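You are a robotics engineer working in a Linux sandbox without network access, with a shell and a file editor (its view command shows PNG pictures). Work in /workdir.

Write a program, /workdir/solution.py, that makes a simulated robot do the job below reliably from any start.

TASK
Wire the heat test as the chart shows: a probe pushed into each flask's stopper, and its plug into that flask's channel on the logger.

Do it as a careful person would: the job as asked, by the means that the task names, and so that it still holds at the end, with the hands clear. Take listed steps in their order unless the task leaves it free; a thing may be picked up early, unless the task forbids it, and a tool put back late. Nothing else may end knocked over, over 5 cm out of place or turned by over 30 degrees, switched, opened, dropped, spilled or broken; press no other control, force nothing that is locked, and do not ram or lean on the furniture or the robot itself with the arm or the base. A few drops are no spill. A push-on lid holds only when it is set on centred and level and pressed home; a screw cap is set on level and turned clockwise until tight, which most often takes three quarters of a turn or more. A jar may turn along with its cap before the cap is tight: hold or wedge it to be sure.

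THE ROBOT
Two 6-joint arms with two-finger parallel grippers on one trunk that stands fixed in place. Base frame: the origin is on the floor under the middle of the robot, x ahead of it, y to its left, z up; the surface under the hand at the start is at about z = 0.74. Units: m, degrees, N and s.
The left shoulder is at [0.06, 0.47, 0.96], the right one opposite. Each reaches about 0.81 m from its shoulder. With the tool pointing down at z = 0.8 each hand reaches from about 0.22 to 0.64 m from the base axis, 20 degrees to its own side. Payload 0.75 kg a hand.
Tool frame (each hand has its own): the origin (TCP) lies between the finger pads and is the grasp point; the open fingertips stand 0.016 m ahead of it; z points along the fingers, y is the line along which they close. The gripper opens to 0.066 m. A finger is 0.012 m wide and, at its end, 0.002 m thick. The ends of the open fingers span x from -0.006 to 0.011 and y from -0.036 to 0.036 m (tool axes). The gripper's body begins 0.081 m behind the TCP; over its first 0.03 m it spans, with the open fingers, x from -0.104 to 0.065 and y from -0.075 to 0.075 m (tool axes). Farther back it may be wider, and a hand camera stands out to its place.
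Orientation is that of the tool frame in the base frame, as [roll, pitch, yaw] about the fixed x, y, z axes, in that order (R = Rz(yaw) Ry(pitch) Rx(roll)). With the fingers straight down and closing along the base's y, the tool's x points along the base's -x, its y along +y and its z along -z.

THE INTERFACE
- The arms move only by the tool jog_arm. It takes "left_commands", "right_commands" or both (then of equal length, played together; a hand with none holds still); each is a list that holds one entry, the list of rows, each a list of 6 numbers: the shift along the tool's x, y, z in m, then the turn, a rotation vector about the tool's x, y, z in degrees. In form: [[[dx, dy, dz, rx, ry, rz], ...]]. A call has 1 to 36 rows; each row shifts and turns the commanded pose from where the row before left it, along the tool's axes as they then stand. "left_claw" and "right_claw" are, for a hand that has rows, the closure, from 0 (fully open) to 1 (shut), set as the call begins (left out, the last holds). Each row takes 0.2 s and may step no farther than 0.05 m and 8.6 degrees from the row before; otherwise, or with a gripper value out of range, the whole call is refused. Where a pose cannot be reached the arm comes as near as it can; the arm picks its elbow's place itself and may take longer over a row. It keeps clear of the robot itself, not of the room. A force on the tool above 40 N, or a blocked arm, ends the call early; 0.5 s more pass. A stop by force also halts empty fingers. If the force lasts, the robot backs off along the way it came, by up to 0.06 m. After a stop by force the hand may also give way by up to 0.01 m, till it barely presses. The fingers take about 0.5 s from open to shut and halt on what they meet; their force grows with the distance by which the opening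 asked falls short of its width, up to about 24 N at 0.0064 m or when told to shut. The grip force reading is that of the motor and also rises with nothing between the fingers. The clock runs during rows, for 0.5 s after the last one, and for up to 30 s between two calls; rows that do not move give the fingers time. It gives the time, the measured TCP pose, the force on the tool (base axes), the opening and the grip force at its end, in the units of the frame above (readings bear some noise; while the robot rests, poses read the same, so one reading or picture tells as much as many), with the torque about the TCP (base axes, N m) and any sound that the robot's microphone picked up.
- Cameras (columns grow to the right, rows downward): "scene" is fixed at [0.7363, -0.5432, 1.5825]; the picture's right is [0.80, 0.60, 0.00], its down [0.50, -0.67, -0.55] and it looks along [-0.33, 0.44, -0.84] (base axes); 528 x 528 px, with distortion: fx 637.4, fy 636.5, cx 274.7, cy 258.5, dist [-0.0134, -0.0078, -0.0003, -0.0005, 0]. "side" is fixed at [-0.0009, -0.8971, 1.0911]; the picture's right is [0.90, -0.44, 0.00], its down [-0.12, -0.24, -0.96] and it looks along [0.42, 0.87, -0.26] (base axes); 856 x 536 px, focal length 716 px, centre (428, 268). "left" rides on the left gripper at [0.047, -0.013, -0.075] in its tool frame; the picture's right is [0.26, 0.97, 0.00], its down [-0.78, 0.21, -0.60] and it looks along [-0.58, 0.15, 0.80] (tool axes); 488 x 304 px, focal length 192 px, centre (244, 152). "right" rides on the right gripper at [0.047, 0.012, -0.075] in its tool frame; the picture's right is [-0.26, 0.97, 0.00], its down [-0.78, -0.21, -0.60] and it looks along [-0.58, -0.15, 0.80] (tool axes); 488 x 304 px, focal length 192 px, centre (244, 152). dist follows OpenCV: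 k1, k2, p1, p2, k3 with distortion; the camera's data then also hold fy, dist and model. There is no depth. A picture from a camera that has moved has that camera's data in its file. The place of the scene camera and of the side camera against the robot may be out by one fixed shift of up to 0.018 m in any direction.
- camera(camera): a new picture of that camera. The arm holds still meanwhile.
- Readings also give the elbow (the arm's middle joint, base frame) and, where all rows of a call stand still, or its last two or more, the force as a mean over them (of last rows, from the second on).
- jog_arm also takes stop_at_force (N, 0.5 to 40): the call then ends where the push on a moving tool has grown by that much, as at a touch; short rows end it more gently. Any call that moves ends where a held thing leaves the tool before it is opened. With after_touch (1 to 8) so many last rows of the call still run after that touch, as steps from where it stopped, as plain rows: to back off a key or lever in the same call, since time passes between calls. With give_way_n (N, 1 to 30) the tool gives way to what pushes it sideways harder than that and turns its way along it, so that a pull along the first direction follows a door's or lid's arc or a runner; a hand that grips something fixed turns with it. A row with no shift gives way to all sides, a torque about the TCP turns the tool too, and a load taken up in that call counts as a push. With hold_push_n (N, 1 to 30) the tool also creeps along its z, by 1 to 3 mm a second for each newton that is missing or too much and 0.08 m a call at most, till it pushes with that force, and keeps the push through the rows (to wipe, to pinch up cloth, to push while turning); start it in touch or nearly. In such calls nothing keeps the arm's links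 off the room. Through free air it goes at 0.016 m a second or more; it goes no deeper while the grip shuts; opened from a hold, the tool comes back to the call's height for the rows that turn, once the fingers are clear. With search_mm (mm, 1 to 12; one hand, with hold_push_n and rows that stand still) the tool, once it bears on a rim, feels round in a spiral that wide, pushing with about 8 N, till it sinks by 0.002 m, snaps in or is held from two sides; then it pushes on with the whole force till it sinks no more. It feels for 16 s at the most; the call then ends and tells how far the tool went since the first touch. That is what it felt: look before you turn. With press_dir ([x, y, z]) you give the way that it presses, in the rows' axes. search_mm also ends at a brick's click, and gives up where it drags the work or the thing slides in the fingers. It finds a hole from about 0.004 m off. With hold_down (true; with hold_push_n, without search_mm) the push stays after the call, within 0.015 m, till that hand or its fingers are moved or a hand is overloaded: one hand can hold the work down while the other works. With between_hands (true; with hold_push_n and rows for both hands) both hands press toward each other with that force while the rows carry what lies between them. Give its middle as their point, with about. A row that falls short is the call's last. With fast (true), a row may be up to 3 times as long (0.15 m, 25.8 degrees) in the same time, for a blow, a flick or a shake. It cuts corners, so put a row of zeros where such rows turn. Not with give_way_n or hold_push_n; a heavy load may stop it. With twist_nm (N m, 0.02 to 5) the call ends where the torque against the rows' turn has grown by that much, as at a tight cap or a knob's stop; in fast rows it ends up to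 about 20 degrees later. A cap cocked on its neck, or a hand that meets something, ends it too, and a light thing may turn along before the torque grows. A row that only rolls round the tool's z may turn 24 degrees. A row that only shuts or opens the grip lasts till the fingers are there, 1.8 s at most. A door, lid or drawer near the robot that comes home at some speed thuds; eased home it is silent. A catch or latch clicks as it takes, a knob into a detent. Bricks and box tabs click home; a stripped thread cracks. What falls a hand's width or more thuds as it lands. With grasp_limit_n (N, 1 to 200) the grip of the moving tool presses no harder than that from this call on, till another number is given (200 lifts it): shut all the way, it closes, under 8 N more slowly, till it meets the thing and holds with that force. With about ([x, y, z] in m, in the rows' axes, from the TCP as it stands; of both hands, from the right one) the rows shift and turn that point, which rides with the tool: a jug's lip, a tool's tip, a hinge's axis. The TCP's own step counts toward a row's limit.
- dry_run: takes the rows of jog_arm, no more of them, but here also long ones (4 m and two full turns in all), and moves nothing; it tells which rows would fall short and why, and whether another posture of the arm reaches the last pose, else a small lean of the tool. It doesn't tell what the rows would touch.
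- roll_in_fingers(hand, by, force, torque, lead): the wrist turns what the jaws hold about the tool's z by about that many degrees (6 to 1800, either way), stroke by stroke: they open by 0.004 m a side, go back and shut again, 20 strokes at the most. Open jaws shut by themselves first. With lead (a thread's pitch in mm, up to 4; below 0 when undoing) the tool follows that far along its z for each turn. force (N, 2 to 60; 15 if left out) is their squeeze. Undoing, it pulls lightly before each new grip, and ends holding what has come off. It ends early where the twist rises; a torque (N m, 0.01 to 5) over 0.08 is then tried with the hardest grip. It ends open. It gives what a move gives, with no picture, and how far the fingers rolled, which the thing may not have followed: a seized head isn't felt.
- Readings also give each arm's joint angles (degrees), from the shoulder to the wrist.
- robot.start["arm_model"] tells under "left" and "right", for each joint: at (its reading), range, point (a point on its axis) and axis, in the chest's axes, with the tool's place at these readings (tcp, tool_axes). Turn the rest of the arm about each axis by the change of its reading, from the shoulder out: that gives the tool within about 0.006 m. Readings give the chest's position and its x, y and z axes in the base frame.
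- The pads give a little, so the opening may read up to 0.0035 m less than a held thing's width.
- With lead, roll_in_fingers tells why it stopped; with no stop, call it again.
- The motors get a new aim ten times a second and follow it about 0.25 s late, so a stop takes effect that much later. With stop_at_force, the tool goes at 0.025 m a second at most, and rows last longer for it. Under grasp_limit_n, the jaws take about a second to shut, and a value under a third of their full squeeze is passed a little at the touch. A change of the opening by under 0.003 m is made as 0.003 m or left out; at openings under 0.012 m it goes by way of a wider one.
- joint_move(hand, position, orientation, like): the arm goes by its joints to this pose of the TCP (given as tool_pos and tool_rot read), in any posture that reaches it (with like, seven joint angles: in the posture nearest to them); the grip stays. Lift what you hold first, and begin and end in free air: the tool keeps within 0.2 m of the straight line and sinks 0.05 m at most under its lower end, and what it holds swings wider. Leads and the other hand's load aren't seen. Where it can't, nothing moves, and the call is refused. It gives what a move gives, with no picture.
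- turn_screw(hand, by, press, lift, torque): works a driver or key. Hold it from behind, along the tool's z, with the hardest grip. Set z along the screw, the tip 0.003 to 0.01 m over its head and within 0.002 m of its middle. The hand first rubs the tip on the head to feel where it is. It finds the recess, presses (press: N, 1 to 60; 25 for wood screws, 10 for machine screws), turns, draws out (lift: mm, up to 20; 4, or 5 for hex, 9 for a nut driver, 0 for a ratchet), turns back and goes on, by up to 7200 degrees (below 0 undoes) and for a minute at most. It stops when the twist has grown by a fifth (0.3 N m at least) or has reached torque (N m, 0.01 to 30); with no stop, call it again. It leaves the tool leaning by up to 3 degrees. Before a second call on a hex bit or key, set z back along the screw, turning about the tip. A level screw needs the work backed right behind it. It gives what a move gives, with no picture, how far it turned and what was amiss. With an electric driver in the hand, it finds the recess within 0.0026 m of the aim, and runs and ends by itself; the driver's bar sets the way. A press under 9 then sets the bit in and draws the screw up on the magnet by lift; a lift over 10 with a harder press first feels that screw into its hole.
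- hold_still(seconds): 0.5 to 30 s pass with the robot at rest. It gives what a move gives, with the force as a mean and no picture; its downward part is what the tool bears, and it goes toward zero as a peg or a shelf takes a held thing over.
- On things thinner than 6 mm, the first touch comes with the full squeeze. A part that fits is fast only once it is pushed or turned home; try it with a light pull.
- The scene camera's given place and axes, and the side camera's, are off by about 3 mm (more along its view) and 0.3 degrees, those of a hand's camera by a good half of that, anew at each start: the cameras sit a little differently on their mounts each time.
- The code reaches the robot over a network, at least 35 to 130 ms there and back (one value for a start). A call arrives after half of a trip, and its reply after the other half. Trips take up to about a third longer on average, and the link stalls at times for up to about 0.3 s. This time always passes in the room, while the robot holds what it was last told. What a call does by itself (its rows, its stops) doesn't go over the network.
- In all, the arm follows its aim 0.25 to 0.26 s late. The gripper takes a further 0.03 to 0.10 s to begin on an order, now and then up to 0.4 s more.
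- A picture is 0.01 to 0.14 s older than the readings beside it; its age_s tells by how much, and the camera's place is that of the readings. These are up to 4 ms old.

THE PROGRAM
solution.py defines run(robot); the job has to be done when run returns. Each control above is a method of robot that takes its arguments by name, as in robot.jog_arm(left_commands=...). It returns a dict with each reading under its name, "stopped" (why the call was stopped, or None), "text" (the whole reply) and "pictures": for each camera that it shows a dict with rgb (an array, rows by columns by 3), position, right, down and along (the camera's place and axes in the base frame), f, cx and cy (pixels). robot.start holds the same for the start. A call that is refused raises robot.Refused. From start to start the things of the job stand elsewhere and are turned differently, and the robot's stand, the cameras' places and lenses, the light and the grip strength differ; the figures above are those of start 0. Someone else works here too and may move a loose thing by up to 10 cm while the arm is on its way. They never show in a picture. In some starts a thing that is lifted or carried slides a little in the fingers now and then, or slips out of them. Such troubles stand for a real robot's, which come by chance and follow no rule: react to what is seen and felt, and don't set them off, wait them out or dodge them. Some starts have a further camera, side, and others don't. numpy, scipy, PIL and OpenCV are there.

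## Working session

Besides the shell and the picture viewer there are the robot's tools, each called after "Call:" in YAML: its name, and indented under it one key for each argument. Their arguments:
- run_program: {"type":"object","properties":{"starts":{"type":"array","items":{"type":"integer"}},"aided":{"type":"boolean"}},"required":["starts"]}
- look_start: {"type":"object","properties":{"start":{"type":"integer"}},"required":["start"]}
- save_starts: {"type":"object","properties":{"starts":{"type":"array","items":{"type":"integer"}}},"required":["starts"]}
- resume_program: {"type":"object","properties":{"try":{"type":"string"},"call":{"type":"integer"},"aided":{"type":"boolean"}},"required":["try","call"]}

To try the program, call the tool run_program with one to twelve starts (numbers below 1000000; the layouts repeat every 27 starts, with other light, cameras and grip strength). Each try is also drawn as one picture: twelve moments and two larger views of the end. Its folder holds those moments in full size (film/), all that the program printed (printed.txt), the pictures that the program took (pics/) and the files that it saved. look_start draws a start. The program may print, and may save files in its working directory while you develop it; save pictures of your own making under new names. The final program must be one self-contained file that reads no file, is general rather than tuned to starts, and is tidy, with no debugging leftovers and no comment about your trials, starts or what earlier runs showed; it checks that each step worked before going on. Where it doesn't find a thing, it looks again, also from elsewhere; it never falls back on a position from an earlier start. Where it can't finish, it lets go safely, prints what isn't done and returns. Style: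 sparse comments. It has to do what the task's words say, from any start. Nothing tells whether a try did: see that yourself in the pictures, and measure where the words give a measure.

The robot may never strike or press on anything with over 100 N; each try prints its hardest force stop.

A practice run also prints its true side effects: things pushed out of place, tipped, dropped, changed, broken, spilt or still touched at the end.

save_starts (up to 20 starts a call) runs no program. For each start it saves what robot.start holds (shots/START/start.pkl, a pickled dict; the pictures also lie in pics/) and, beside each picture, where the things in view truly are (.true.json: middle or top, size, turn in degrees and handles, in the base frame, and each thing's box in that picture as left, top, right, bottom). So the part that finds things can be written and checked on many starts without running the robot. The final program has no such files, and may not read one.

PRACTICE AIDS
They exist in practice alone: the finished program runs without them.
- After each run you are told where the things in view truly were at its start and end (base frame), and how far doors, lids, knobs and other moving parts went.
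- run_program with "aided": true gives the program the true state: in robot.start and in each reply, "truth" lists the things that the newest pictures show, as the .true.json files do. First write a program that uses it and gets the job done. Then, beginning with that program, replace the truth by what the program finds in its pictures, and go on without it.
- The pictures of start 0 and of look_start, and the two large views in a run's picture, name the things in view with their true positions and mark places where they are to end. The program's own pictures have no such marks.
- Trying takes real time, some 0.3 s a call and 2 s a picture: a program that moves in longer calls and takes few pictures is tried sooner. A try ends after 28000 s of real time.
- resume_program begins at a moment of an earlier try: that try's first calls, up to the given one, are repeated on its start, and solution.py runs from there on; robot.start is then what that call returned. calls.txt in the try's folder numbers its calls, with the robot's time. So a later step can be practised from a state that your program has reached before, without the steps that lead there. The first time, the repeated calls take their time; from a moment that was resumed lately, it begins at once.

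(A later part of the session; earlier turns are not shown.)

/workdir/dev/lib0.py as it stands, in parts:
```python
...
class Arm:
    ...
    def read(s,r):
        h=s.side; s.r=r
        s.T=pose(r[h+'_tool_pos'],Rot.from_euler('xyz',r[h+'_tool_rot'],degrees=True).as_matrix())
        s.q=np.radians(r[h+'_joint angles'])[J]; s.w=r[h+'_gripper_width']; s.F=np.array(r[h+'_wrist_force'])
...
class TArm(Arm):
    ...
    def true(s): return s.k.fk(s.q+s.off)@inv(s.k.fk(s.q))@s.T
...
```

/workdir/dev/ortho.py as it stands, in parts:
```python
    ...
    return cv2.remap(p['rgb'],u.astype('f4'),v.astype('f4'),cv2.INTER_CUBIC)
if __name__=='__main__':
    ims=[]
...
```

View /workdir/start0/pics/000_scene.png

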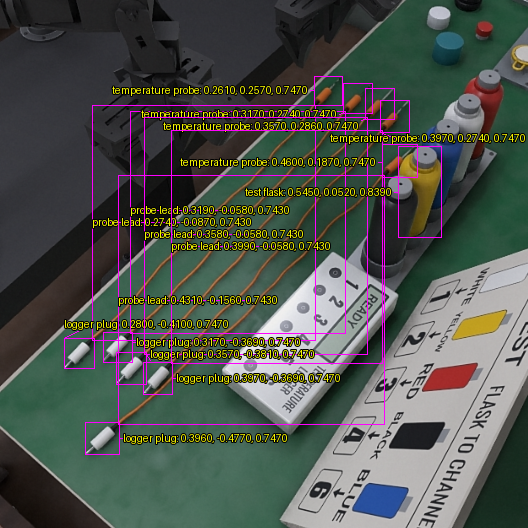

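View /workdir/shots/0/pics/000_side.png

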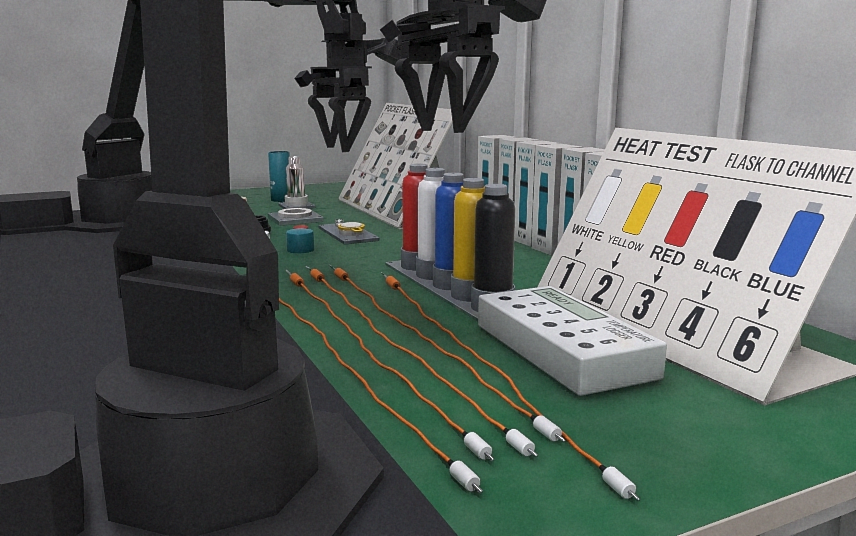

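```bash
cd /workdir; cat truth.py; python3 - <<'E'
import json,glob
for s in range(27):
    th={}
    for f in glob.glob(f'shots/{s}/pics/*.true.json'):
        for t in json.load(open(f))['things']:
            th[(t['name'],tuple(t['centre']))]=t
    print(s, ' '.join(sorted(set(k[0] for k in th if k[0] not in('probe lead','temperature probe','logger plug','test flask')))), 'side' if glob.glob(f'shots/{s}/pics/*side.png') else '')
    print('  fl',[(t['centre'][0],t['centre'][1]) for k,t in sorted(th.items()) if k[0]=='test flask'][:1], 'pr',[(t['centre'][0],t['centre'][1],int(t['yaw'])) for k,t in sorted(th.items()) if k[0]=='temperature probe'])
    print('  pl',[(t['centre'][0],t['centre'][1],int(t['yaw'])) for k,t in sorted(th.items()) if k[0]=='logger plug'])
E
```

```text
import json,glob
for i in range(27):
    seen={}
    for f in sorted(glob.glob(f'shots/{i}/pics/*.true.json')):
        for t in json.load(open(f))['things']:
            seen[(t['name'],tuple(t['centre']))]=t
    T=list(seen.values())
    print('start',i, 'others',[(t['name'],t['centre'],t.get('yaw')) for t in T if t['name'] not in('probe lead','temperature probe','logger plug')])
    L=sorted([t for t in T if t['name']=='probe lead'],key=lambda t:t['centre'][0])
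    print('   probes',sorted([(t['centre'][0],t['centre'][1],t['yaw']) for t in T if t['name']=='temperature probe']))
    print('   plugs',sorted([(t['centre'][0],t['centre'][1],t['yaw']) for t in T if t['name']=='logger plug']))
0  side
  fl [(0.545, 0.052)] pr [(0.261, 0.257, 2), (0.317, 0.274, 0), (0.357, 0.286, 0), (0.397, 0.274, 0), (0.46, 0.187, -6)]
  pl [(0.28, -0.41, -178), (0.317, -0.369, 180), (0.357, -0.381, 180), (0.396, -0.477, 174), (0.397, -0.369, 180)]
1  side
  fl [(0.545, 0.218)] pr [(0.278, 0.36, 0), (0.317, 0.374, 0), (0.357, 0.386, 0), (0.387, 0.246, -5), (0.485, 0.431, -4)]
  pl [(0.281, -0.307, -180), (0.317, -0.269, 180), (0.33, -0.393, 173), (0.357, -0.281, 180), (0.435, -0.234, 176)]
2  side
  fl [(0.545, 0.152)] pr [(0.269, 0.396, 0), (0.309, 0.44, 1), (0.356, 0.298, -4), (0.4, 0.403, -2), (0.477, 0.374, 3)]
  pl [(0.274, -0.271, -180), (0.308, -0.368, 176), (0.342, -0.201, -161), (0.381, -0.24, 178), (0.508, -0.293, 177)]
3  side
  fl [(0.545, 0.384)] pr [(0.261, 0.45, 0), (0.326, 0.514, 2), (0.377, 0.463, 2), (0.43, 0.468, 1), (0.468, 0.343, -11)]
  pl [(0.26, -0.217, 180), (0.345, -0.288, 169), (0.354, -0.152, -178), (0.399, -0.18, -178), (0.443, -0.198, -179)]
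4  side
  fl [(0.545, 0.202)] pr [(0.253, 0.397, 1), (0.311, 0.464, 1), (0.361, 0.49, 0), (0.399, 0.315, -4), (0.46, 0.413, -1)]
  pl [(0.27, -0.27, -179), (0.32, -0.179, -179), (0.356, -0.177, 180), (0.357, -0.327, 176), (0.446, -0.254, 179)]
5  side
  fl [(0.545, 0.218)] pr [(0.262, 0.424, 0), (0.301, 0.305, -3), (0.361, 0.389, 0), (0.4, 0.403, 0), (0.459, 0.339, 4)]
  pl [(0.257, -0.243, 180), (0.266, -0.337, 177), (0.359, -0.278, 180), (0.399, -0.24, 180), (0.502, -0.327, -176)]
6  side
  fl [(0.545, 0.202)] pr [(0.272, 0.397, -1), (0.31, 0.436, -1), (0.357, 0.436, 0), (0.397, 0.424, 0), (0.471, 0.334, -6)]
  pl [(0.265, -0.27, 179), (0.302, -0.207, 179), (0.357, -0.231, 180), (0.397, -0.329, 174), (0.397, -0.219, 180)]
7 temperature logger side
  fl [] pr [(0.225, 0.4, -1), (0.263, 0.47, 0), (0.309, 0.455, 0), (0.356, 0.306, -7), (0.369, 0.429, -2)]
  pl [(0.218, -0.267, 179), (0.261, -0.173, 180), (0.285, -0.328, 170), (0.319, -0.209, -7), (0.346, -0.238, 178)]
8  side
  fl [(0.545, 0.052)] pr [(0.278, 0.302, -2), (0.32, 0.188, 1), (0.338, 0.303, 2), (0.397, 0.274, 0), (0.472, 0.325, -3)]
  pl [(0.257, -0.365, 178), (0.328, -0.455, -179), (0.359, -0.364, -178), (0.397, -0.369, 180), (0.442, -0.341, 177)]
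9 temperature logger side
  fl [] pr [(0.264, 0.352, -1), (0.319, 0.362, -2), (0.357, 0.386, 0), (0.392, 0.413, 0), (0.478, 0.357, -2)]
  pl [(0.251, -0.315, 179), (0.301, -0.281, 178), (0.357, -0.281, 180), (0.396, -0.23, -180), (0.449, -0.309, 178)]
10  side
  fl [(0.495, 0.268)] pr [(0.209, 0.368, 0), (0.248, 0.335, 1), (0.306, 0.466, -2), (0.346, 0.443, -2), (0.388, 0.352, 4)]
  pl [(0.209, -0.299, 180), (0.261, -0.308, -179), (0.283, -0.201, 178), (0.326, -0.2, 178), (0.437, -0.314, -176)]
11  side
  fl [(0.545, 0.152)] pr [(0.278, 0.427, 0), (0.317, 0.374, 0), (0.357, 0.386, 0), (0.395, 0.267, 2), (0.461, 0.33, 4)]
  pl [(0.274, -0.24, 180), (0.317, -0.269, 180), (0.357, -0.281, 180), (0.413, -0.376, -178), (0.506, -0.336, -177)]
12  side
  fl [(0.495, 0.268)] pr [(0.212, 0.412, 1), (0.26, 0.364, 1), (0.311, 0.451, 0), (0.347, 0.328, 1), (0.434, 0.381, -2)]
  pl [(0.221, -0.255, -179), (0.268, -0.279, -179), (0.312, -0.216, -180), (0.363, -0.315, -179), (0.408, -0.285, 178)]
13  side
  fl [(0.545, 0.152)] pr [(0.253, 0.39, 2), (0.306, 0.374, 0), (0.348, 0.33, 1), (0.391, 0.387, -1), (0.463, 0.34, 1)]
  pl [(0.273, -0.277, -178), (0.309, -0.269, -180), (0.361, -0.336, -179), (0.385, -0.256, 179), (0.478, -0.327, -179)]
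14  side
  fl [(0.495, 0.102)] pr [(0.222, 0.374, 0), (0.28, 0.216, -3), (0.284, 0.34, 1), (0.339, 0.306, 11), (0.425, 0.382, -2)]
  pl [(0.227, -0.293, -180), (0.247, -0.426, 177), (0.301, -0.327, -179), (0.401, -0.284, 178), (0.464, -0.325, -169)]
15  side
  fl [(0.545, 0.152)] pr [(0.266, 0.368, 1), (0.317, 0.374, 0), (0.361, 0.382, -1), (0.399, 0.401, -1), (0.466, 0.403, -1)]
  pl [(0.28, -0.299, -179), (0.317, -0.269, 180), (0.353, -0.285, 179), (0.389, -0.242, 179), (0.453, -0.264, 179)]
16  side
  fl [(0.545, 0.268)] pr [(0.262, 0.365, -1), (0.309, 0.401, 1), (0.357, 0.436, 0), (0.395, 0.407, 1), (0.467, 0.329, -2)]
  pl [(0.255, -0.302, 179), (0.318, -0.242, -179), (0.357, -0.231, 180), (0.402, -0.236, -179), (0.446, -0.338, 178)]
17  side
  fl [(0.545, 0.102)] pr [(0.264, 0.271, 2), (0.317, 0.324, 0), (0.353, 0.269, 1), (0.397, 0.324, 0), (0.476, 0.262, -6)]
  pl [(0.285, -0.396, -178), (0.317, -0.319, 180), (0.371, -0.398, -179), (0.397, -0.319, 180), (0.411, -0.402, 174)]
18 temperature logger side
  fl [] pr [(0.211, 0.435, -1), (0.266, 0.285, 5), (0.342, 0.384, 0), (0.38, 0.376, 1), (0.427, 0.307, 1)]
  pl [(0.202, -0.232, 179), (0.318, -0.355, -175), (0.343, -0.259, -180), (0.387, -0.291, -179), (0.433, -0.36, -179)]
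19  side
  fl [(0.495, 0.218)] pr [(0.227, 0.353, 0), (0.267, 0.374, 0), (0.311, 0.361, 0), (0.347, 0.374, 0), (0.416, 0.303, -5)]
  pl [(0.222, -0.314, 180), (0.267, -0.269, 180), (0.309, -0.306, 180), (0.347, -0.269, 180), (0.356, -0.362, 175)]
20  side
  fl [(0.595, 0.052)] pr [(0.304, 0.32, 1), (0.36, 0.201, 0), (0.375, 0.324, 3), (0.506, 0.268, -2), (0.532, 0.146, -3)]
  pl [(0.312, -0.347, -179), (0.364, -0.442, -180), (0.41, -0.342, -177), (0.486, -0.399, 178), (0.497, -0.496, 177)]
21  side
  fl [(0.495, 0.102)] pr [(0.225, 0.343, -1), (0.271, 0.339, -1), (0.307, 0.336, 0), (0.344, 0.334, 1), (0.387, 0.336, 0)]
  pl [(0.214, -0.324, 179), (0.258, -0.304, 179), (0.307, -0.331, 180), (0.352, -0.309, -179), (0.387, -0.331, 180)]
22  side
  fl [(0.495, 0.152)] pr [(0.219, 0.272, 3), (0.267, 0.382, -1), (0.323, 0.395, 1), (0.418, 0.435, -3), (0.42, 0.267, -3)]
  pl [(0.252, -0.394, -177), (0.255, -0.261, 179), (0.336, -0.248, -179), (0.349, -0.395, 174), (0.385, -0.231, 177)]
23  side
  fl [(0.495, 0.318)] pr [(0.228, 0.531, -1), (0.267, 0.474, 0), (0.309, 0.468, 0), (0.347, 0.474, 0), (0.443, 0.427, -180)]
  pl [(0.217, -0.136, 179), (0.267, -0.169, 180), (0.309, -0.199, 180), (0.347, -0.169, 180), (0.406, -0.239, -177)]
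24  side
  fl [(0.495, 0.102)] pr [(0.23, 0.295, -1), (0.269, 0.329, -1), (0.307, 0.328, -1), (0.347, 0.324, 0), (0.435, 0.399, -3)]
  pl [(0.216, -0.372, 179), (0.263, -0.314, 179), (0.3, -0.339, 179), (0.347, -0.319, 180), (0.4, -0.267, 177)]
25  side
  fl [(0.545, 0.202)] pr [(0.267, 0.47, -1), (0.309, 0.36, -4), (0.35, 0.434, -1), (0.482, 0.36, -6), (0.491, 0.496, -8)]
  pl [(0.259, -0.197, 179), (0.262, -0.281, 176), (0.343, -0.233, 179), (0.395, -0.14, 171), (0.427, -0.305, 175)]
26  side
  fl [(0.545, 0.168)] pr [(0.258, 0.343, 1), (0.32, 0.323, 0), (0.356, 0.349, 0), (0.386, 0.225, -4), (0.434, 0.225, -1)]
  pl [(0.275, -0.324, -179), (0.316, -0.32, 180), (0.328, -0.414, 174), (0.362, -0.313, -180), (0.427, -0.442, 179)]
```

```bash
cd /workdir; python3 - <<'E'
import cv2,numpy as np,pickle
L,st=pickle.load(open('runs/008_start21/log.pkl','rb'))
ls=[p for p in L if p['cam']=='left']
a=pickle.load(open('shots/3/start.pkl','rb'))['pictures']
ims=[a['left']['rgb'],a['right']['rgb']]+[ls[i]['rgb'] for i in (0,1,3,4,5,8,12)]
cv2.imwrite('v/a.png',np.vstack([np.hstack(ims[i:i+3]) for i in (0,3,6)])[...,::-1])
print({k:v for k,v in a['left'].items() if k!='rgb'})
print(st.keys()); print(st['text'][:1500]); print(st['arm_model']['left'])
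E
cat runs/008_start21/calls.txt | head -20; ls runs/008_start21
```

```text
{'position': array([0.3727, 0.4019, 1.11  ]), 'right': array([-0.2551,  0.9669,  0.0055]), 'down': array([0.7844, 0.2035, 0.5859]), 'along': array([ 0.5654,  0.1538, -0.8104]), 'f': 191.5, 'cx': 244.0, 'cy': 152.0, 'age_s': 0.034}
dict_keys(['stopped', 'text', 'clock', 'left_tool_pos', 'left_tool_rot', 'left_wrist_force', 'left_ft_torque', 'left_gripper_width', 'left_grasp_force', 'left_joint angles', 'left_elbow', 'right_tool_pos', 'right_tool_rot', 'right_wrist_force', 'right_ft_torque', 'right_gripper_width', 'right_grasp_force', 'right_joint angles', 'right_elbow', 'chest position', 'chest axes', 'truth', 'pictures', 'arm_model'])
clock: 0.0
left_tool_pos: [0.2709, 0.1001, 1.064]
left_tool_rot: [179.2, -0.4, 179.7]
left_wrist_force: [1.2, 1.1, 0.5]
left_ft_torque: [0.02, -0.04, -0.01]
left_gripper_width: 0.0659
left_grasp_force: 0.1
left_joint angles: [60.3, 14.0, 0.0, 70.8, 0.0, 96.1, 60.0]
left_elbow: [0.1251, 0.3569, 1.2369]
right_tool_pos: [0.3089, -0.1717, 1.0887]
right_tool_rot: [-179.5, -0.6, -179.8]
right_wrist_force: [0.3, 0.3, -0.9]
right_ft_torque: [0.02, -0.03, -0.03]
right_gripper_width: 0.0659
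right_grasp_force: 0.1
right_joint angles: [50.1, 6.6, 0.0, 76.3, 0.2, 97.9, 49.8]
right_elbow: [0.1201, -0.398, 1.251]
chest position: [0.0001, 0.0, 0.9599]
chest axes: [[1.0, -0.0002, 0.0], [0.0002, 1.0, 0.0], [0.0, 0.0, 1.0]]
{'at': [60.31, 13.98, 0.0, 70.83, 0.02, 96.1, 60.01], 'range': [[-175.0, 175.0], [-104.0, 70.0], [0.0, 0.0], [2.0, 178.0], [-175.0, 175.0], [-105.0, 126.0], [-175.0, 175.0]], 'point': [[0.06, 0.47, -0.048], [0.06, 0.47, 0.0], [0.06, 0.47, 0.0], [0.1245, 0.3568, 0.2767], [0.2232, 0.1838, 0.2948], [0.2725, 0.0973, 0.3038], [0.2717, 0.0987, 0.1991]], 'axis': [[0.0, 0.0, -1.0], [0.8687, 0.4954, 0.0], [0.0, 0.0, 0.0], [0.8687, 0.4954, 0.0], [-0.4933, 0.8651, -0.0903], [0.8687, 0.4953, -0.0003], [0.0082, -0.0138, 0.9999]], 'slides': [False, False, False, False, False, False, False], 'tcp': [0.271, 0.1, 0.1041], 'tool_axes': [[-1.0, 0.0043, 0.0075], [0.0044, 0.9999, 0.0138], [-0.0074, 0.0138, -0.9999]]}
1 3.6 s jog_arm
2 5.4 s jog_arm
3 6.2 s jog_arm
4 7.0 s jog_arm
5 7.7 s jog_arm
6 8.5 s jog_arm
7 9.3 s jog_arm
8 10.8 s jog_arm
9 11.6 s jog_arm
10 12.4 s jog_arm
11 13.2 s jog_arm
12 13.9 s jog_arm
13 14.0 s camera
14 15.4 s jog_arm
15 15.5 s camera
16 15.6 s camera
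17 17.4 s jog_arm
18 17.4 s camera
19 18.8 s jog_arm
20 18.9 s camera
calls.txt
film
film.png
log.pkl
out.txt
pics
printed.txt
solution.py
```

View /workdir/v/a.png

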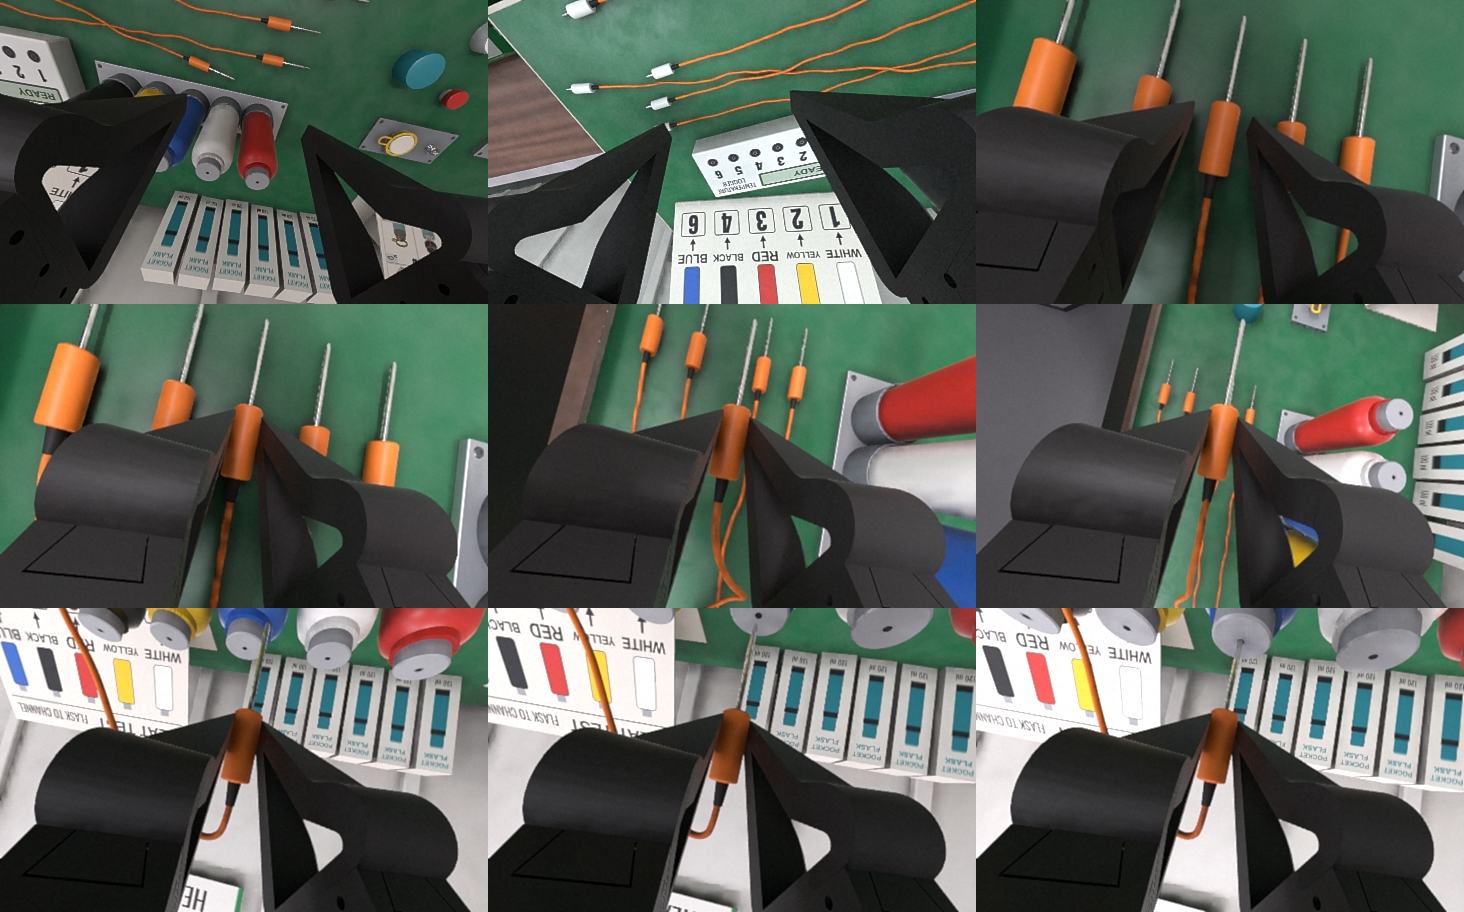

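```bash
cd /workdir; df -h . | tail -1; ls runs/008_start21/pics | head -8; cat runs/008_start21/printed.txt | head -30 | cut -c1-400; mkdir -p src
cat > src/a_geom.py <<'E'
"""Wires the heat test: each lead's plug into a logger channel, its probe into that channel's flask."""
import cv2
import numpy as np
from scipy import ndimage
from scipy.optimize import least_squares, linear_sum_assignment
from scipy.spatial.transform import Rotation

X, Y, Z = np.eye(3)
DEG = np.pi / 180


class Trouble(Exception):
    """A step did not work out."""


def unit(v):
    return v / np.linalg.norm(v, axis=-1, keepdims=True)


def length(v):
    return np.linalg.norm(v, axis=-1)


def heading(angle):
    return np.stack([np.cos(angle), np.sin(angle), 0 * np.asarray(angle)], -1)


def wrap(angle):
    return (angle + np.pi) % (2 * np.pi) - np.pi


def turn(axis, angle):
    """Rotation matrices about one unit axis."""
    k = np.cross(np.eye(3), axis)
    angle = np.asarray(angle, float)[..., None, None]
    return np.eye(3) + np.sin(angle) * k + (1 - np.cos(angle)) * (k @ k)


def rotation(vector):
    return Rotation.from_rotvec(vector).as_matrix()


def rotation_vector(R):
    return Rotation.from_matrix(R).as_rotvec()


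def pose(p, R=np.eye(3)):
    p = np.asarray(p, float)
    T = np.zeros(np.broadcast_shapes(p.shape[:-1], R.shape[:-2]) + (4, 4))
    T[..., :3, :3], T[..., :3, 3], T[..., 3, 3] = R, p, 1
    return T


def inverse(T):
    R = np.swapaxes(T[..., :3, :3], -1, -2)
    return pose(-(R @ T[..., :3, 3:])[..., 0], R)


def apply(T, points):
    return np.asarray(points) @ np.swapaxes(T[..., :3, :3], -1, -2) + (
        T[..., None, :3, 3] if T.ndim > 2 and np.ndim(points) > 1 else T[..., :3, 3])


def shifted(T, by):
    return pose(by) @ T


def placed(tool_point, at, R):
    """The tool pose with orientation R that puts a point of the tool frame at a place."""
    return pose(at - R @ tool_point, R)


def aimed(yaw, tilt, bank=0.0):
    """Fingers down, then tilted forward, banked and yawed."""
    return turn(Z, yaw) @ turn(X, bank) @ turn(Y, -np.asarray(tilt)) @ np.diag([-1.0, 1, -1])
E
cat > src/b_arm.py <<'E'


class Kinematics:
    """Closed-form model of one arm; angles are waist, shoulder, elbow, roll, pitch, roll."""
    SIGN = np.array([-1, 1, 1, -1, 1, -1])
    FLANGE = turn(Y, np.pi / 2)

    def __init__(self, model, chest):
        moving = [i for i, (low, high) in enumerate(model['range']) if high > low]
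        points = np.array(model['point'])[moving] + chest
        tool = pose(model['tcp'] + chest, np.array(model['tool_axes']).T)
        self.shoulder = points[1]
        self.links = length(np.diff([points[1], points[2], points[4], tool[:3, 3]], axis=0))
        zero = self.solve(tool) - self.SIGN * np.radians(model['at'])[moving]
        zero[[0, 3, 4, 5]] = 0
        limits = np.radians(model['range'])[moving] * self.SIGN[:, None] + zero[:, None]
        self.low, self.high = np.sort(limits).T

    def joints(self, q):
        """Elbow, wrist and tool pose."""
        q = np.moveaxis(q, -1, 0)
        R = turn(Z, q[0]) @ turn(Y, q[1])
        elbow = self.shoulder + self.links[0] * R[..., 0]
        R = R @ turn(Y, q[2])
        wrist = elbow + self.links[1] * R[..., 0]
        R = R @ turn(X, q[3]) @ turn(Y, q[4]) @ turn(X, q[5])
        return elbow, wrist, pose(wrist + self.links[2] * R[..., 0], R @ self.FLANGE)

    def tool(self, q):
        return self.joints(q)[2]

    def solve(self, T):
        """Elbow-up angles with a positive wrist pitch; nan where the arm is too short."""
        a, b, c = self.links
        w = T[..., :3, 3] - c * T[..., :3, 2] - self.shoulder
        d = length(w)
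        with np.errstate(invalid='ignore'):
            q0 = np.arctan2(w[..., 1], w[..., 0])
            q1 = -np.arcsin(w[..., 2] / d) - np.arccos((a * a + d * d - b * b) / (2 * a * d))
            q2 = np.arccos((d * d - a * a - b * b) / (2 * a * b))
            M = turn(Y, -q1 - q2) @ turn(Z, -q0) @ T[..., :3, :3] @ self.FLANGE.T
            return np.stack([q0, q1, q2, np.arctan2(M[..., 1, 0], -M[..., 2, 0]),
                             np.arccos(np.clip(M[..., 0, 0], -1, 1)),
                             np.arctan2(M[..., 0, 1], M[..., 0, 2])], -1)

    def room(self, q):
        """Least angle left before a joint limit, a straight elbow or a straight wrist."""
        room = np.minimum(np.minimum(q - self.low, self.high - q).min(-1),
                          np.minimum(q[..., 2], q[..., 4]) - 8 * DEG)
        return np.nan_to_num(room, nan=-1.0)
E
python3 - <<'E'
exec(open('src/a_geom.py').read()+open('src/b_arm.py').read())
import pickle
np.set_printoptions(precision=3,suppress=True,linewidth=200)
L,st=pickle.load(open('runs/008_start21/log.pkl','rb'))
for s in ('left','right'):
    k=Kinematics(st['arm_model'][s],np.array(st['chest position'])); print(k.links,k.low/DEG,k.high/DEG)
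k=Kinematics(st['arm_model']['left'],np.array(st['chest position']))
for p in L[:12:2]:
    q=k.solve(p['T']); print(q/DEG, p['q']/DEG, np.abs(k.tool(q)-p['T']).max())
E
```

```text
/dev/vda        252G  1.6G   80G   2% /
000_left.json
000_left.png
000_right.json
000_right.png
000_scene.json
000_scene.png
000_side.json
000_side.png
[0.306 0.3   0.2  ] [-175.    -182.758   -9.24  -175.    -105.    -175.   ] [175.     -8.758 166.76  175.    126.    175.   ]
[0.306 0.3   0.2  ] [-175.    -182.779   -9.229 -175.    -105.    -175.   ] [175.     -8.779 166.771 175.    126.    175.   ]
[-48.738 -42.417 101.85   28.951  67.501  22.925] [ 48.7  36.4 113.1 -29.   67.5 -23. ] 1.942890293094024e-16
[-48.727 -42.376 101.838  29.043  67.555  23.031] [ 48.7  36.4 113.1 -29.   67.6 -23.1] 3.3306690738754696e-16
[-56.405 -46.418  80.824  22.239  91.925  28.543] [ 56.4  32.4  92.  -22.3  92.  -28.6] 1.942890293094024e-16
[-45.917 -79.572 101.01   46.552  33.167 -60.523] [ 45.9  -0.8 112.2 -46.4  33.3  60.4] 2.7755575615628914e-16
[-44.139 -72.03   93.746  45.692  32.142 -58.726] [ 44.1   6.7 105.  -45.6  32.2  58.6] 3.3306690738754696e-16
[-42.959 -69.4    91.421  44.462  31.436 -56.913] [ 42.9   9.4 102.7 -44.4  31.4  56.8] 6.106226635438361e-16
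```

```bash
cd /workdir; cat >> src/b_arm.py <<'E'


class Arm:
    """One arm with its calibration; poses are true poses in the base frame."""
    OPENING = 0.066
    FRICTION = np.array([0.33, 0.8, 0.65, 0.5, 0.55, 0.65]) * DEG

    def __init__(self, robot, side):
        self.robot, self.side = robot, side
        self.sign = 1 if side == 'left' else -1
        start = robot.start
        self.kin = Kinematics(start['arm_model'][side], np.array(start['chest position']))
        self.calibration = np.zeros(15)
        self.read(start)
        self.aim = self.q.copy()
        self.drag = np.zeros(6)
        self.mount = inverse(self.kin.tool(self.q)) @ camera_pose(start['pictures'][side])

    def read(self, reply):
        R = Rotation.from_euler('xyz', reply[self.side + '_tool_rot'], degrees=True).as_matrix()
        self.q = self.kin.solve(pose(reply[self.side + '_tool_pos'], R))
        self.width = reply[self.side + '_gripper_width']
        self.force = np.array(reply[self.side + '_wrist_force'])

    def tool(self, q=None, calibration=None):
        c = self.calibration if calibration is None else calibration
        return shifted(self.kin.tool((self.q if q is None else q) + c[:6]), c[6:9])

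    def eye(self, calibration=None):
        """The camera's pose in the tool frame."""
        c = self.calibration if calibration is None else calibration
        return self.mount @ pose(c[9:12], rotation(c[12:]))

    def solve(self, T):
        return self.kin.solve(shifted(T, -self.calibration[6:9])) - self.calibration[:6]

    def send(self, aims, width=None, **options):
        """Play commanded joint angles; False if the call was stopped."""
        if width is not None:
            options[self.side + '_claw'] = float(np.clip(1 - width / self.OPENING, 0, 1))
        for first in range(0, len(aims), 36):
            part = np.array(aims[first:first + 36])
            poses = self.kin.tool(np.vstack([self.aim, part]))
            steps = inverse(poses[:-1]) @ poses[1:]
            rows = np.hstack([steps[:, :3, 3], rotation_vector(steps[:, :3, :3]) / DEG])
            reply = self.robot.jog_arm(**{self.side + '_commands': [rows.tolist()]}, **options)
            self.read(reply)
            self.aim = part[-1]
            if reply['stopped']:
                self.aim = self.q.copy()
                return False
        return True

    def sweep(self, q, step=0.035):
        """Joint-space steps from the present command to q."""
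        count = 1
        while True:
            aims = np.linspace(self.aim, q, count + 1)
            T = self.kin.tool(aims)
            steps = inverse(T[:-1]) @ T[1:]
            need = max(length(steps[:, :3, 3]).max() / step, np.abs(aims[1] - aims[0]).max() / (8 * DEG),
                       length(rotation_vector(steps[:, :3, :3])).max() / (7.5 * DEG))
            if need <= 1:
                return aims[1:]
            count = max(count + 1, int(count * need))

    def shoot(self):
        picture = self.robot.camera(camera=self.side)['pictures'][self.side]
        return Shot(self, picture)


def camera_pose(picture):
    axes = np.c_[picture['right'], picture['down'], picture['along']]
    return pose(picture['position'], Rotation.from_matrix(axes).as_matrix())


class Shot:
    """A picture of a hand camera."""

    def __init__(self, arm, picture):
        self.arm, self.rgb, self.width = arm, np.asarray(picture['rgb']), arm.width
        self.f, self.centre = picture['f'], np.array([picture['cx'], picture['cy']])
        self.q = arm.kin.solve(camera_pose(picture) @ inverse(arm.mount))
E
cat > dev/head.py <<'E'


import sys, pickle, time, traceback
np.set_printoptions(precision=4, suppress=True, linewidth=200)
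class Rec:
    def __init__(s, robot):
        s.r = robot; s.start = robot.start; s.Refused = robot.Refused; s.log = []; s.npic = 0
    def __getattr__(s, name):
        def call(**kw):
            try: r = getattr(s.r, name)(**kw)
            except s.Refused as e:
                s.log.append((name, kw, str(e))); raise
            c = dict(r); c['pictures'] = {k: {**p, 'rgb': cv2.imencode('.png', np.asarray(p['rgb']))[1]} for k, p in (r.get('pictures') or {}).items()}
            s.npic += bool(c['pictures']); s.log.append((name, kw, c)); s.last = r
            return r
        return call
_run = run
def run(robot):
    rec = Rec(robot); old = sys.stdout
    class Out:
        def __init__(s): s.f = open('out.txt', 'w', buffering=1); s.nl = True
        def write(s, t):
            if s.nl and t: s.f.write('[c%d p%d] ' % (len(rec.log), rec.npic))
            s.f.write(t); s.nl = t.endswith('\n') if t else s.nl
        def flush(s): pass
    sys.stdout = Out()
    try: _run(rec)
    except Exception: print(traceback.format_exc())
    finally:
        sys.stdout = old
        pickle.dump((robot.start, rec.log), open('rec.pkl', 'wb'))
E
cat > build.py <<'E'
import sys,glob
src=''.join(open(f).read() for f in sorted(glob.glob('/workdir/src/*.py')))
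if __name__=='__main__':
    if sys.argv[1]=='final':
        import re
        src=re.sub(r'^ *debug\(.*\n','',src,flags=re.M)
    else:
        src+='\ndebug=print\n'+(open(sys.argv[2]).read() if len(sys.argv)>2 else '')+open('/workdir/dev/head.py').read()
    open('/workdir/solution.py','w').write(src)
E
cat > dev/off.py <<'E'
import sys,glob,pickle,json,time
sys.path.insert(0,'/workdir')
from build import src
exec(compile(src,'/workdir/v/src.py','exec')); open('/workdir/v/src.py','w').write(src)
debug=print
np.set_printoptions(precision=4,suppress=True,linewidth=200)
class End(Exception): pass
class Replay:
    class Refused(Exception): pass
    def __init__(s,d):
        s.dir=glob.glob(f'/workdir/runs/{int(d):03d}_*')[0]; s.start,s.log=pickle.load(open(s.dir+'/rec.pkl','rb')); s.i=0; s.npic=0
    def reply(s,i):
        r=s.log[i][2]
        if isinstance(r,str): raise s.Refused(r)
        r=dict(r); r['pictures']={k:{**p,'rgb':cv2.imdecode(p['rgb'],1)} for k,p in r['pictures'].items()}; return r
    def pics(s): return [(i,k,p) for i,l in enumerate(s.log) if l[0]=='camera' for k,p in s.reply(i)['pictures'].items()]
    def __getattr__(s,name):
        def call(**kw):
            if s.i>=len(s.log) or s.log[s.i][0]!=name: raise End((s.i,name))
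            s.i+=1; s.npic+=name=='camera'; s.last=s.reply(s.i-1); return s.last
        return call
def show(ims,cols=3,scale=1,name='a',labels=None):
    ims=[cv2.resize(np.ascontiguousarray(i if i.ndim==3 else np.dstack([i]*3)).clip(0,255).astype('uint8'),None,fx=scale,fy=scale,interpolation=cv2.INTER_CUBIC if scale>1 else cv2.INTER_AREA) for i in ims]
    for k,i in enumerate(ims): cv2.putText(i,str(k if labels is None else labels[k]),(3,i.shape[0]-5),0,0.5,(255,255,0),1)
    H=max(i.shape[0] for i in ims);W=max(i.shape[1] for i in ims)
    ims=[cv2.copyMakeBorder(i,0,H-i.shape[0],0,W-i.shape[1],0) for i in ims]
    while len(ims)%cols: ims.append(ims[0]*0)
    cv2.imwrite(f'/workdir/v/{name}.png',np.vstack([np.hstack(ims[i:i+cols]) for i in range(0,len(ims),cols)])[...,::-1])
E
cat > dev/e1.py <<'E'
POSES=[ # x, y, z, yaw, tilt, bank
 (0.30,0.20,1.05,0,-10,0),(0.40,0.16,1.04,-30,-15,0),(0.42,0.14,1.00,-15,20,0),(0.34,0.20,1.00,10,35,0),(0.42,0.30,1.08,-35,30,0),
 (0.36,0.36,1.12,-40,0,-20),(0.42,0.40,1.02,0,-15,0),(0.28,0.40,1.00,20,-20,0),(0.30,0.30,0.98,-70,-35,0),(0.38,0.26,1.00,-90,-45,0),
 (0.36,0.18,1.06,-90,-20,20),(0.30,0.14,1.10,-45,5,15)]
def run(robot):
    arms=[Arm(robot,s) for s in ('left','right')]
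    def park(a):
        a.send(a.sweep(a.solve(pose([0.30,a.sign*0.42,1.08],aimed(0,0)))))
    for a in arms: park(a)
    for a in arms:
        a.send([a.aim]*3,width=0.066)
        for x,y,z,yaw,tilt,bank in POSES:
            q=a.solve(pose([x,a.sign*y,z],aimed(a.sign*yaw*DEG,tilt*DEG,a.sign*bank*DEG)))
            print(a.side,(q/DEG).round(),a.kin.room(q)/DEG)
            if a.kin.room(q)<0: continue
            a.send(a.sweep(q)); a.shoot()
        for T in (pose([0.45,a.sign*0.2,1.03],aimed(-a.sign*0.2,49*DEG)),pose([0.33,a.sign*0.3,0.97],aimed(-a.sign*90*DEG,-49*DEG))):
            q=a.solve(T); a.send(a.sweep(q)); a.send(a.sweep(q+2*DEG)); rows=[]
            for d in [1.5,1,0.5,0,-0.3,-0.6,-0.8,-0.9,-1.5,-1,-0.5,0,0.3,0.6,0.8,0.9,1.5,1.5]:
                a.send([q+d*DEG]); rows.append(np.r_[d,(a.q-q)/DEG,a.force])
            print('\n',np.array(rows).round(2))
        park(a)
E
python3 build.py dev dev/e1.py; python3 - <<'E'
exec(open('/workdir/dev/off.py').read()); exec(open('/workdir/dev/e1.py').read())
st=pickle.load(open('shots/0/start.pkl','rb'))
k=Kinematics(st['arm_model']['left'],np.array(st['chest position']))
for x,y,z,yaw,tilt,bank in POSES:
    q=k.solve(pose([x,y,z],aimed(yaw*DEG,tilt*DEG,bank*DEG))); print((q/DEG).round(),(k.room(q)/DEG).round())
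E
```

```text
[-45. -74.  75.  -7.  96. -45.] 30.0
[-41. -45.  34.  -3. 116. -12.] 10.0
[-47. -64.  73.  12.  64. -35.] 56.0
[-60. -80.  99.  37.  63. -85.] 55.0
[-22. -90.  92.  -8.  58.  15.] 50.0
[-10. -80.  71. -18. 108.  26.] 18.0
[-10. -67.  73.  -3.  99. -10.] 27.0
[ -9. -90. 105. -10.  92. -28.] 34.0
[-45. -69.  88.  14. 102.  24.] 24.0
[-48. -53.  66.  31. 111.  45.] 15.0
[-57. -65.  65.  27.  96.  31.] 30.0
[-62. -70.  61.  16.  98. -14.] 28.0
```

Call:
run_program:
  starts: [0,3,10,20]
  aided: true

```text
start 0: the program ran to its end; ended at 140 s after 134 calls; force stops 0; side effects: none; picture: runs/009_start0/film.png
truly, at the start (base frame, m): probe lead middle [0.274, -0.087, 0.743]; temperature probe middle [0.261, 0.257, 0.747], turned 2.0 degrees; logger plug middle [0.28, -0.41, 0.747], turned -178.0 degrees; probe lead middle [0.319, -0.058, 0.743]; temperature probe middle [0.317, 0.274, 0.747], turned 0.0 degrees; logger plug middle [0.317, -0.369, 0.747], turned 180.0 degrees; probe lead middle [0.358, -0.058, 0.743]; temperature probe middle [0.357, 0.286, 0.747], turned 0.0 degrees; logger plug middle [0.357, -0.381, 0.747], turned 180.0 degrees; probe lead middle [0.399, -0.058, 0.743]; temperature probe middle [0.397, 0.274, 0.747], turned 0.0 degrees; logger plug middle [0.397, -0.369, 0.747], turned 180.0 degrees; probe lead middle [0.431, -0.156, 0.743]; temperature probe middle [0.46, 0.187, 0.747], turned -6.0 degrees; logger plug middle [0.396, -0.477, 0.747], turned 174.0 degrees; test flask middle [0.545, 0.052, 0.839], turned -90.0 degrees
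truly, at the end (base frame, m): probe lead middle [0.274, -0.087, 0.743]; temperature probe middle [0.261, 0.257, 0.747], turned 2.0 degrees; logger plug middle [0.28, -0.41, 0.747], turned -178.0 degrees; probe lead middle [0.319, -0.058, 0.743]; temperature probe middle [0.317, 0.274, 0.747], turned 0.0 degrees; logger plug middle [0.317, -0.369, 0.747], turned 180.0 degrees; probe lead middle [0.358, -0.058, 0.743]; temperature probe middle [0.357, 0.286, 0.747], turned 0.0 degrees; logger plug middle [0.357, -0.381, 0.747], turned 180.0 degrees; probe lead middle [0.399, -0.058, 0.743]; temperature probe middle [0.397, 0.274, 0.747], turned 0.0 degrees; logger plug middle [0.397, -0.369, 0.747], turned 180.0 degrees; probe lead middle [0.431, -0.156, 0.743]; temperature probe middle [0.46, 0.187, 0.747], turned -6.0 degrees; logger plug middle [0.396, -0.477, 0.747], turned 174.0 degrees; flask cup middle [0.39, 0.485, 0.76], turned -90.0 degrees

start 3: the program ran to its end; ended at 136 s after 134 calls; force stops 0; side effects: none; picture: runs/009_start3/film.png
truly, at the start (base frame, m): probe lead middle [0.263, 0.106, 0.743]; temperature probe middle [0.261, 0.45, 0.747], turned 0.0 degrees; logger plug middle [0.26, -0.217, 0.747], turned 180.0 degrees; probe lead middle [0.405, 0.017, 0.743]; temperature probe middle [0.468, 0.343, 0.747], turned -11.0 degrees; logger plug middle [0.345, -0.288, 0.747], turned 169.0 degrees; probe lead middle [0.342, 0.17, 0.743]; temperature probe middle [0.326, 0.514, 0.747], turned 2.0 degrees; logger plug middle [0.354, -0.152, 0.747], turned -178.0 degrees; probe lead middle [0.39, 0.131, 0.743]; temperature probe middle [0.377, 0.463, 0.747], turned 2.0 degrees; logger plug middle [0.399,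 -0.18, 0.747], turned -178.0 degrees; probe lead middle [0.44, 0.125, 0.743]; temperature probe middle [0.43, 0.468, 0.747], turned 1.0 degrees; logger plug middle [0.443, -0.198, 0.747], turned -179.0 degrees; test flask middle [0.545, 0.384, 0.839], turned -90.0 degrees
truly, at the end (base frame, m): probe lead middle [0.263, 0.106, 0.743]; temperature probe middle [0.261, 0.45, 0.747], turned 0.0 degrees; logger plug middle [0.26, -0.217, 0.747], turned 180.0 degrees; probe lead middle [0.405, 0.017, 0.743]; temperature probe middle [0.468, 0.343, 0.747], turned -11.0 degrees; logger plug middle [0.345, -0.288, 0.747], turned 169.0 degrees; probe lead middle [0.342, 0.17, 0.743]; temperature probe middle [0.326, 0.514, 0.747], turned 2.0 degrees; logger plug middle [0.354, -0.152, 0.747], turned -178.0 degrees; probe lead middle [0.39, 0.131, 0.743]; temperature probe middle [0.377, 0.463, 0.747], turned 2.0 degrees; logger plug middle [0.399, -0.18, 0.747], turned -178.0 degrees; probe lead middle [0.44, 0.125, 0.743]; temperature probe middle [0.43, 0.468, 0.747], turned 1.0 degrees; logger plug middle [0.443, -0.198, 0.747], turned -179.0 degrees; test flask middle [0.545, 0.384, 0.839], turned -90.0 degrees

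start 10: the program ran to its end; ended at 148 s after 134 calls; force stops 0; side effects: none; picture: runs/009_start10/film.png
truly, at the start (base frame, m): probe lead middle [0.211, 0.024, 0.743]; temperature probe middle [0.209, 0.368, 0.747], turned 0.0 degrees; logger plug middle [0.209, -0.299, 0.747], turned 180.0 degrees; probe lead middle [0.256, 0.003, 0.743]; temperature probe middle [0.248, 0.335, 0.747], turned 1.0 degrees; logger plug middle [0.261, -0.308, 0.747], turned -179.0 degrees; probe lead middle [0.295, 0.122, 0.743]; temperature probe middle [0.306, 0.466, 0.747], turned -2.0 degrees; logger plug middle [0.283, -0.201, 0.747], turned 178.0 degrees; probe lead middle [0.338, 0.111, 0.743]; temperature probe middle [0.346, 0.443, 0.747], turned -2.0 degrees; logger plug middle [0.326, -0.2, 0.747], turned 178.0 degrees; probe lead middle [0.417, 0.009, 0.743]; temperature probe middle [0.388, 0.352, 0.747], turned 4.0 degrees; logger plug middle [0.437, -0.314, 0.747], turned -176.0 degrees; test flask middle [0.495, 0.268, 0.839], turned -90.0 degrees
truly, at the end (base frame, m): probe lead middle [0.211, 0.024, 0.743]; temperature probe middle [0.209, 0.368, 0.747], turned 0.0 degrees; logger plug middle [0.209, -0.299, 0.747], turned 180.0 degrees; probe lead middle [0.256, 0.003, 0.743]; temperature probe middle [0.248, 0.335, 0.747], turned 1.0 degrees; logger plug middle [0.261, -0.308, 0.747], turned -179.0 degrees; probe lead middle [0.295, 0.122, 0.743]; temperature probe middle [0.306, 0.466, 0.747], turned -2.0 degrees; logger plug middle [0.283, -0.201, 0.747], turned 178.0 degrees; probe lead middle [0.338, 0.111, 0.743]; temperature probe middle [0.346, 0.443, 0.747], turned -2.0 degrees; logger plug middle [0.326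, -0.2, 0.747], turned 178.0 degrees; probe lead middle [0.417, 0.009, 0.743]; temperature probe middle [0.388, 0.352, 0.747], turned 4.0 degrees; logger plug middle [0.437, -0.314, 0.747], turned -176.0 degrees; test flask middle [0.495, 0.4, 0.839], turned -90.0 degrees

start 20: the program ran to its end; ended at 136 s after 134 calls; force stops 0; side effects: none; picture: runs/009_start20/film.png
truly, at the start (base frame, m): probe lead middle [0.311, -0.024, 0.743]; temperature probe middle [0.304, 0.32, 0.747], turned 1.0 degrees; logger plug middle [0.312, -0.347, 0.747], turned -179.0 degrees; probe lead middle [0.364, -0.131, 0.743]; temperature probe middle [0.36, 0.201, 0.747], turned 0.0 degrees; logger plug middle [0.364, -0.442, 0.747], turned -180.0 degrees; probe lead middle [0.395, -0.019, 0.743]; temperature probe middle [0.375, 0.324, 0.747], turned 3.0 degrees; logger plug middle [0.41, -0.342, 0.747], turned -177.0 degrees; probe lead middle [0.516, -0.186, 0.743]; temperature probe middle [0.532, 0.146, 0.747], turned -3.0 degrees; logger plug middle [0.497, -0.496, 0.747], turned 177.0 degrees; probe lead middle [0.499, -0.076, 0.743]; temperature probe middle [0.506, 0.268, 0.747], turned -2.0 degrees; logger plug middle [0.486, -0.399, 0.747], turned 178.0 degrees; test flask middle [0.595, 0.052, 0.839], turned -90.0 degrees
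truly, at the end (base frame, m): probe lead middle [0.311, -0.024, 0.743]; temperature probe middle [0.304, 0.32, 0.747], turned 1.0 degrees; logger plug middle [0.312, -0.347, 0.747], turned -179.0 degrees; probe lead middle [0.364, -0.131, 0.743]; temperature probe middle [0.36, 0.201, 0.747], turned 0.0 degrees; logger plug middle [0.364, -0.442, 0.747], turned -180.0 degrees; probe lead middle [0.395, -0.019, 0.743]; temperature probe middle [0.375, 0.324, 0.747], turned 3.0 degrees; logger plug middle [0.41, -0.342, 0.747], turned -177.0 degrees; probe lead middle [0.516, -0.186, 0.743]; temperature probe middle [0.532, 0.146, 0.747], turned -3.0 degrees; logger plug middle [0.497, -0.496, 0.747], turned 177.0 degrees; probe lead middle [0.499, -0.076, 0.743]; temperature probe middle [0.506, 0.268, 0.747], turned -2.0 degrees; logger plug middle [0.486, -0.399, 0.747], turned 178.0 degrees; flask cup middle [0.44, 0.485, 0.76], turned -90.0 degrees
```

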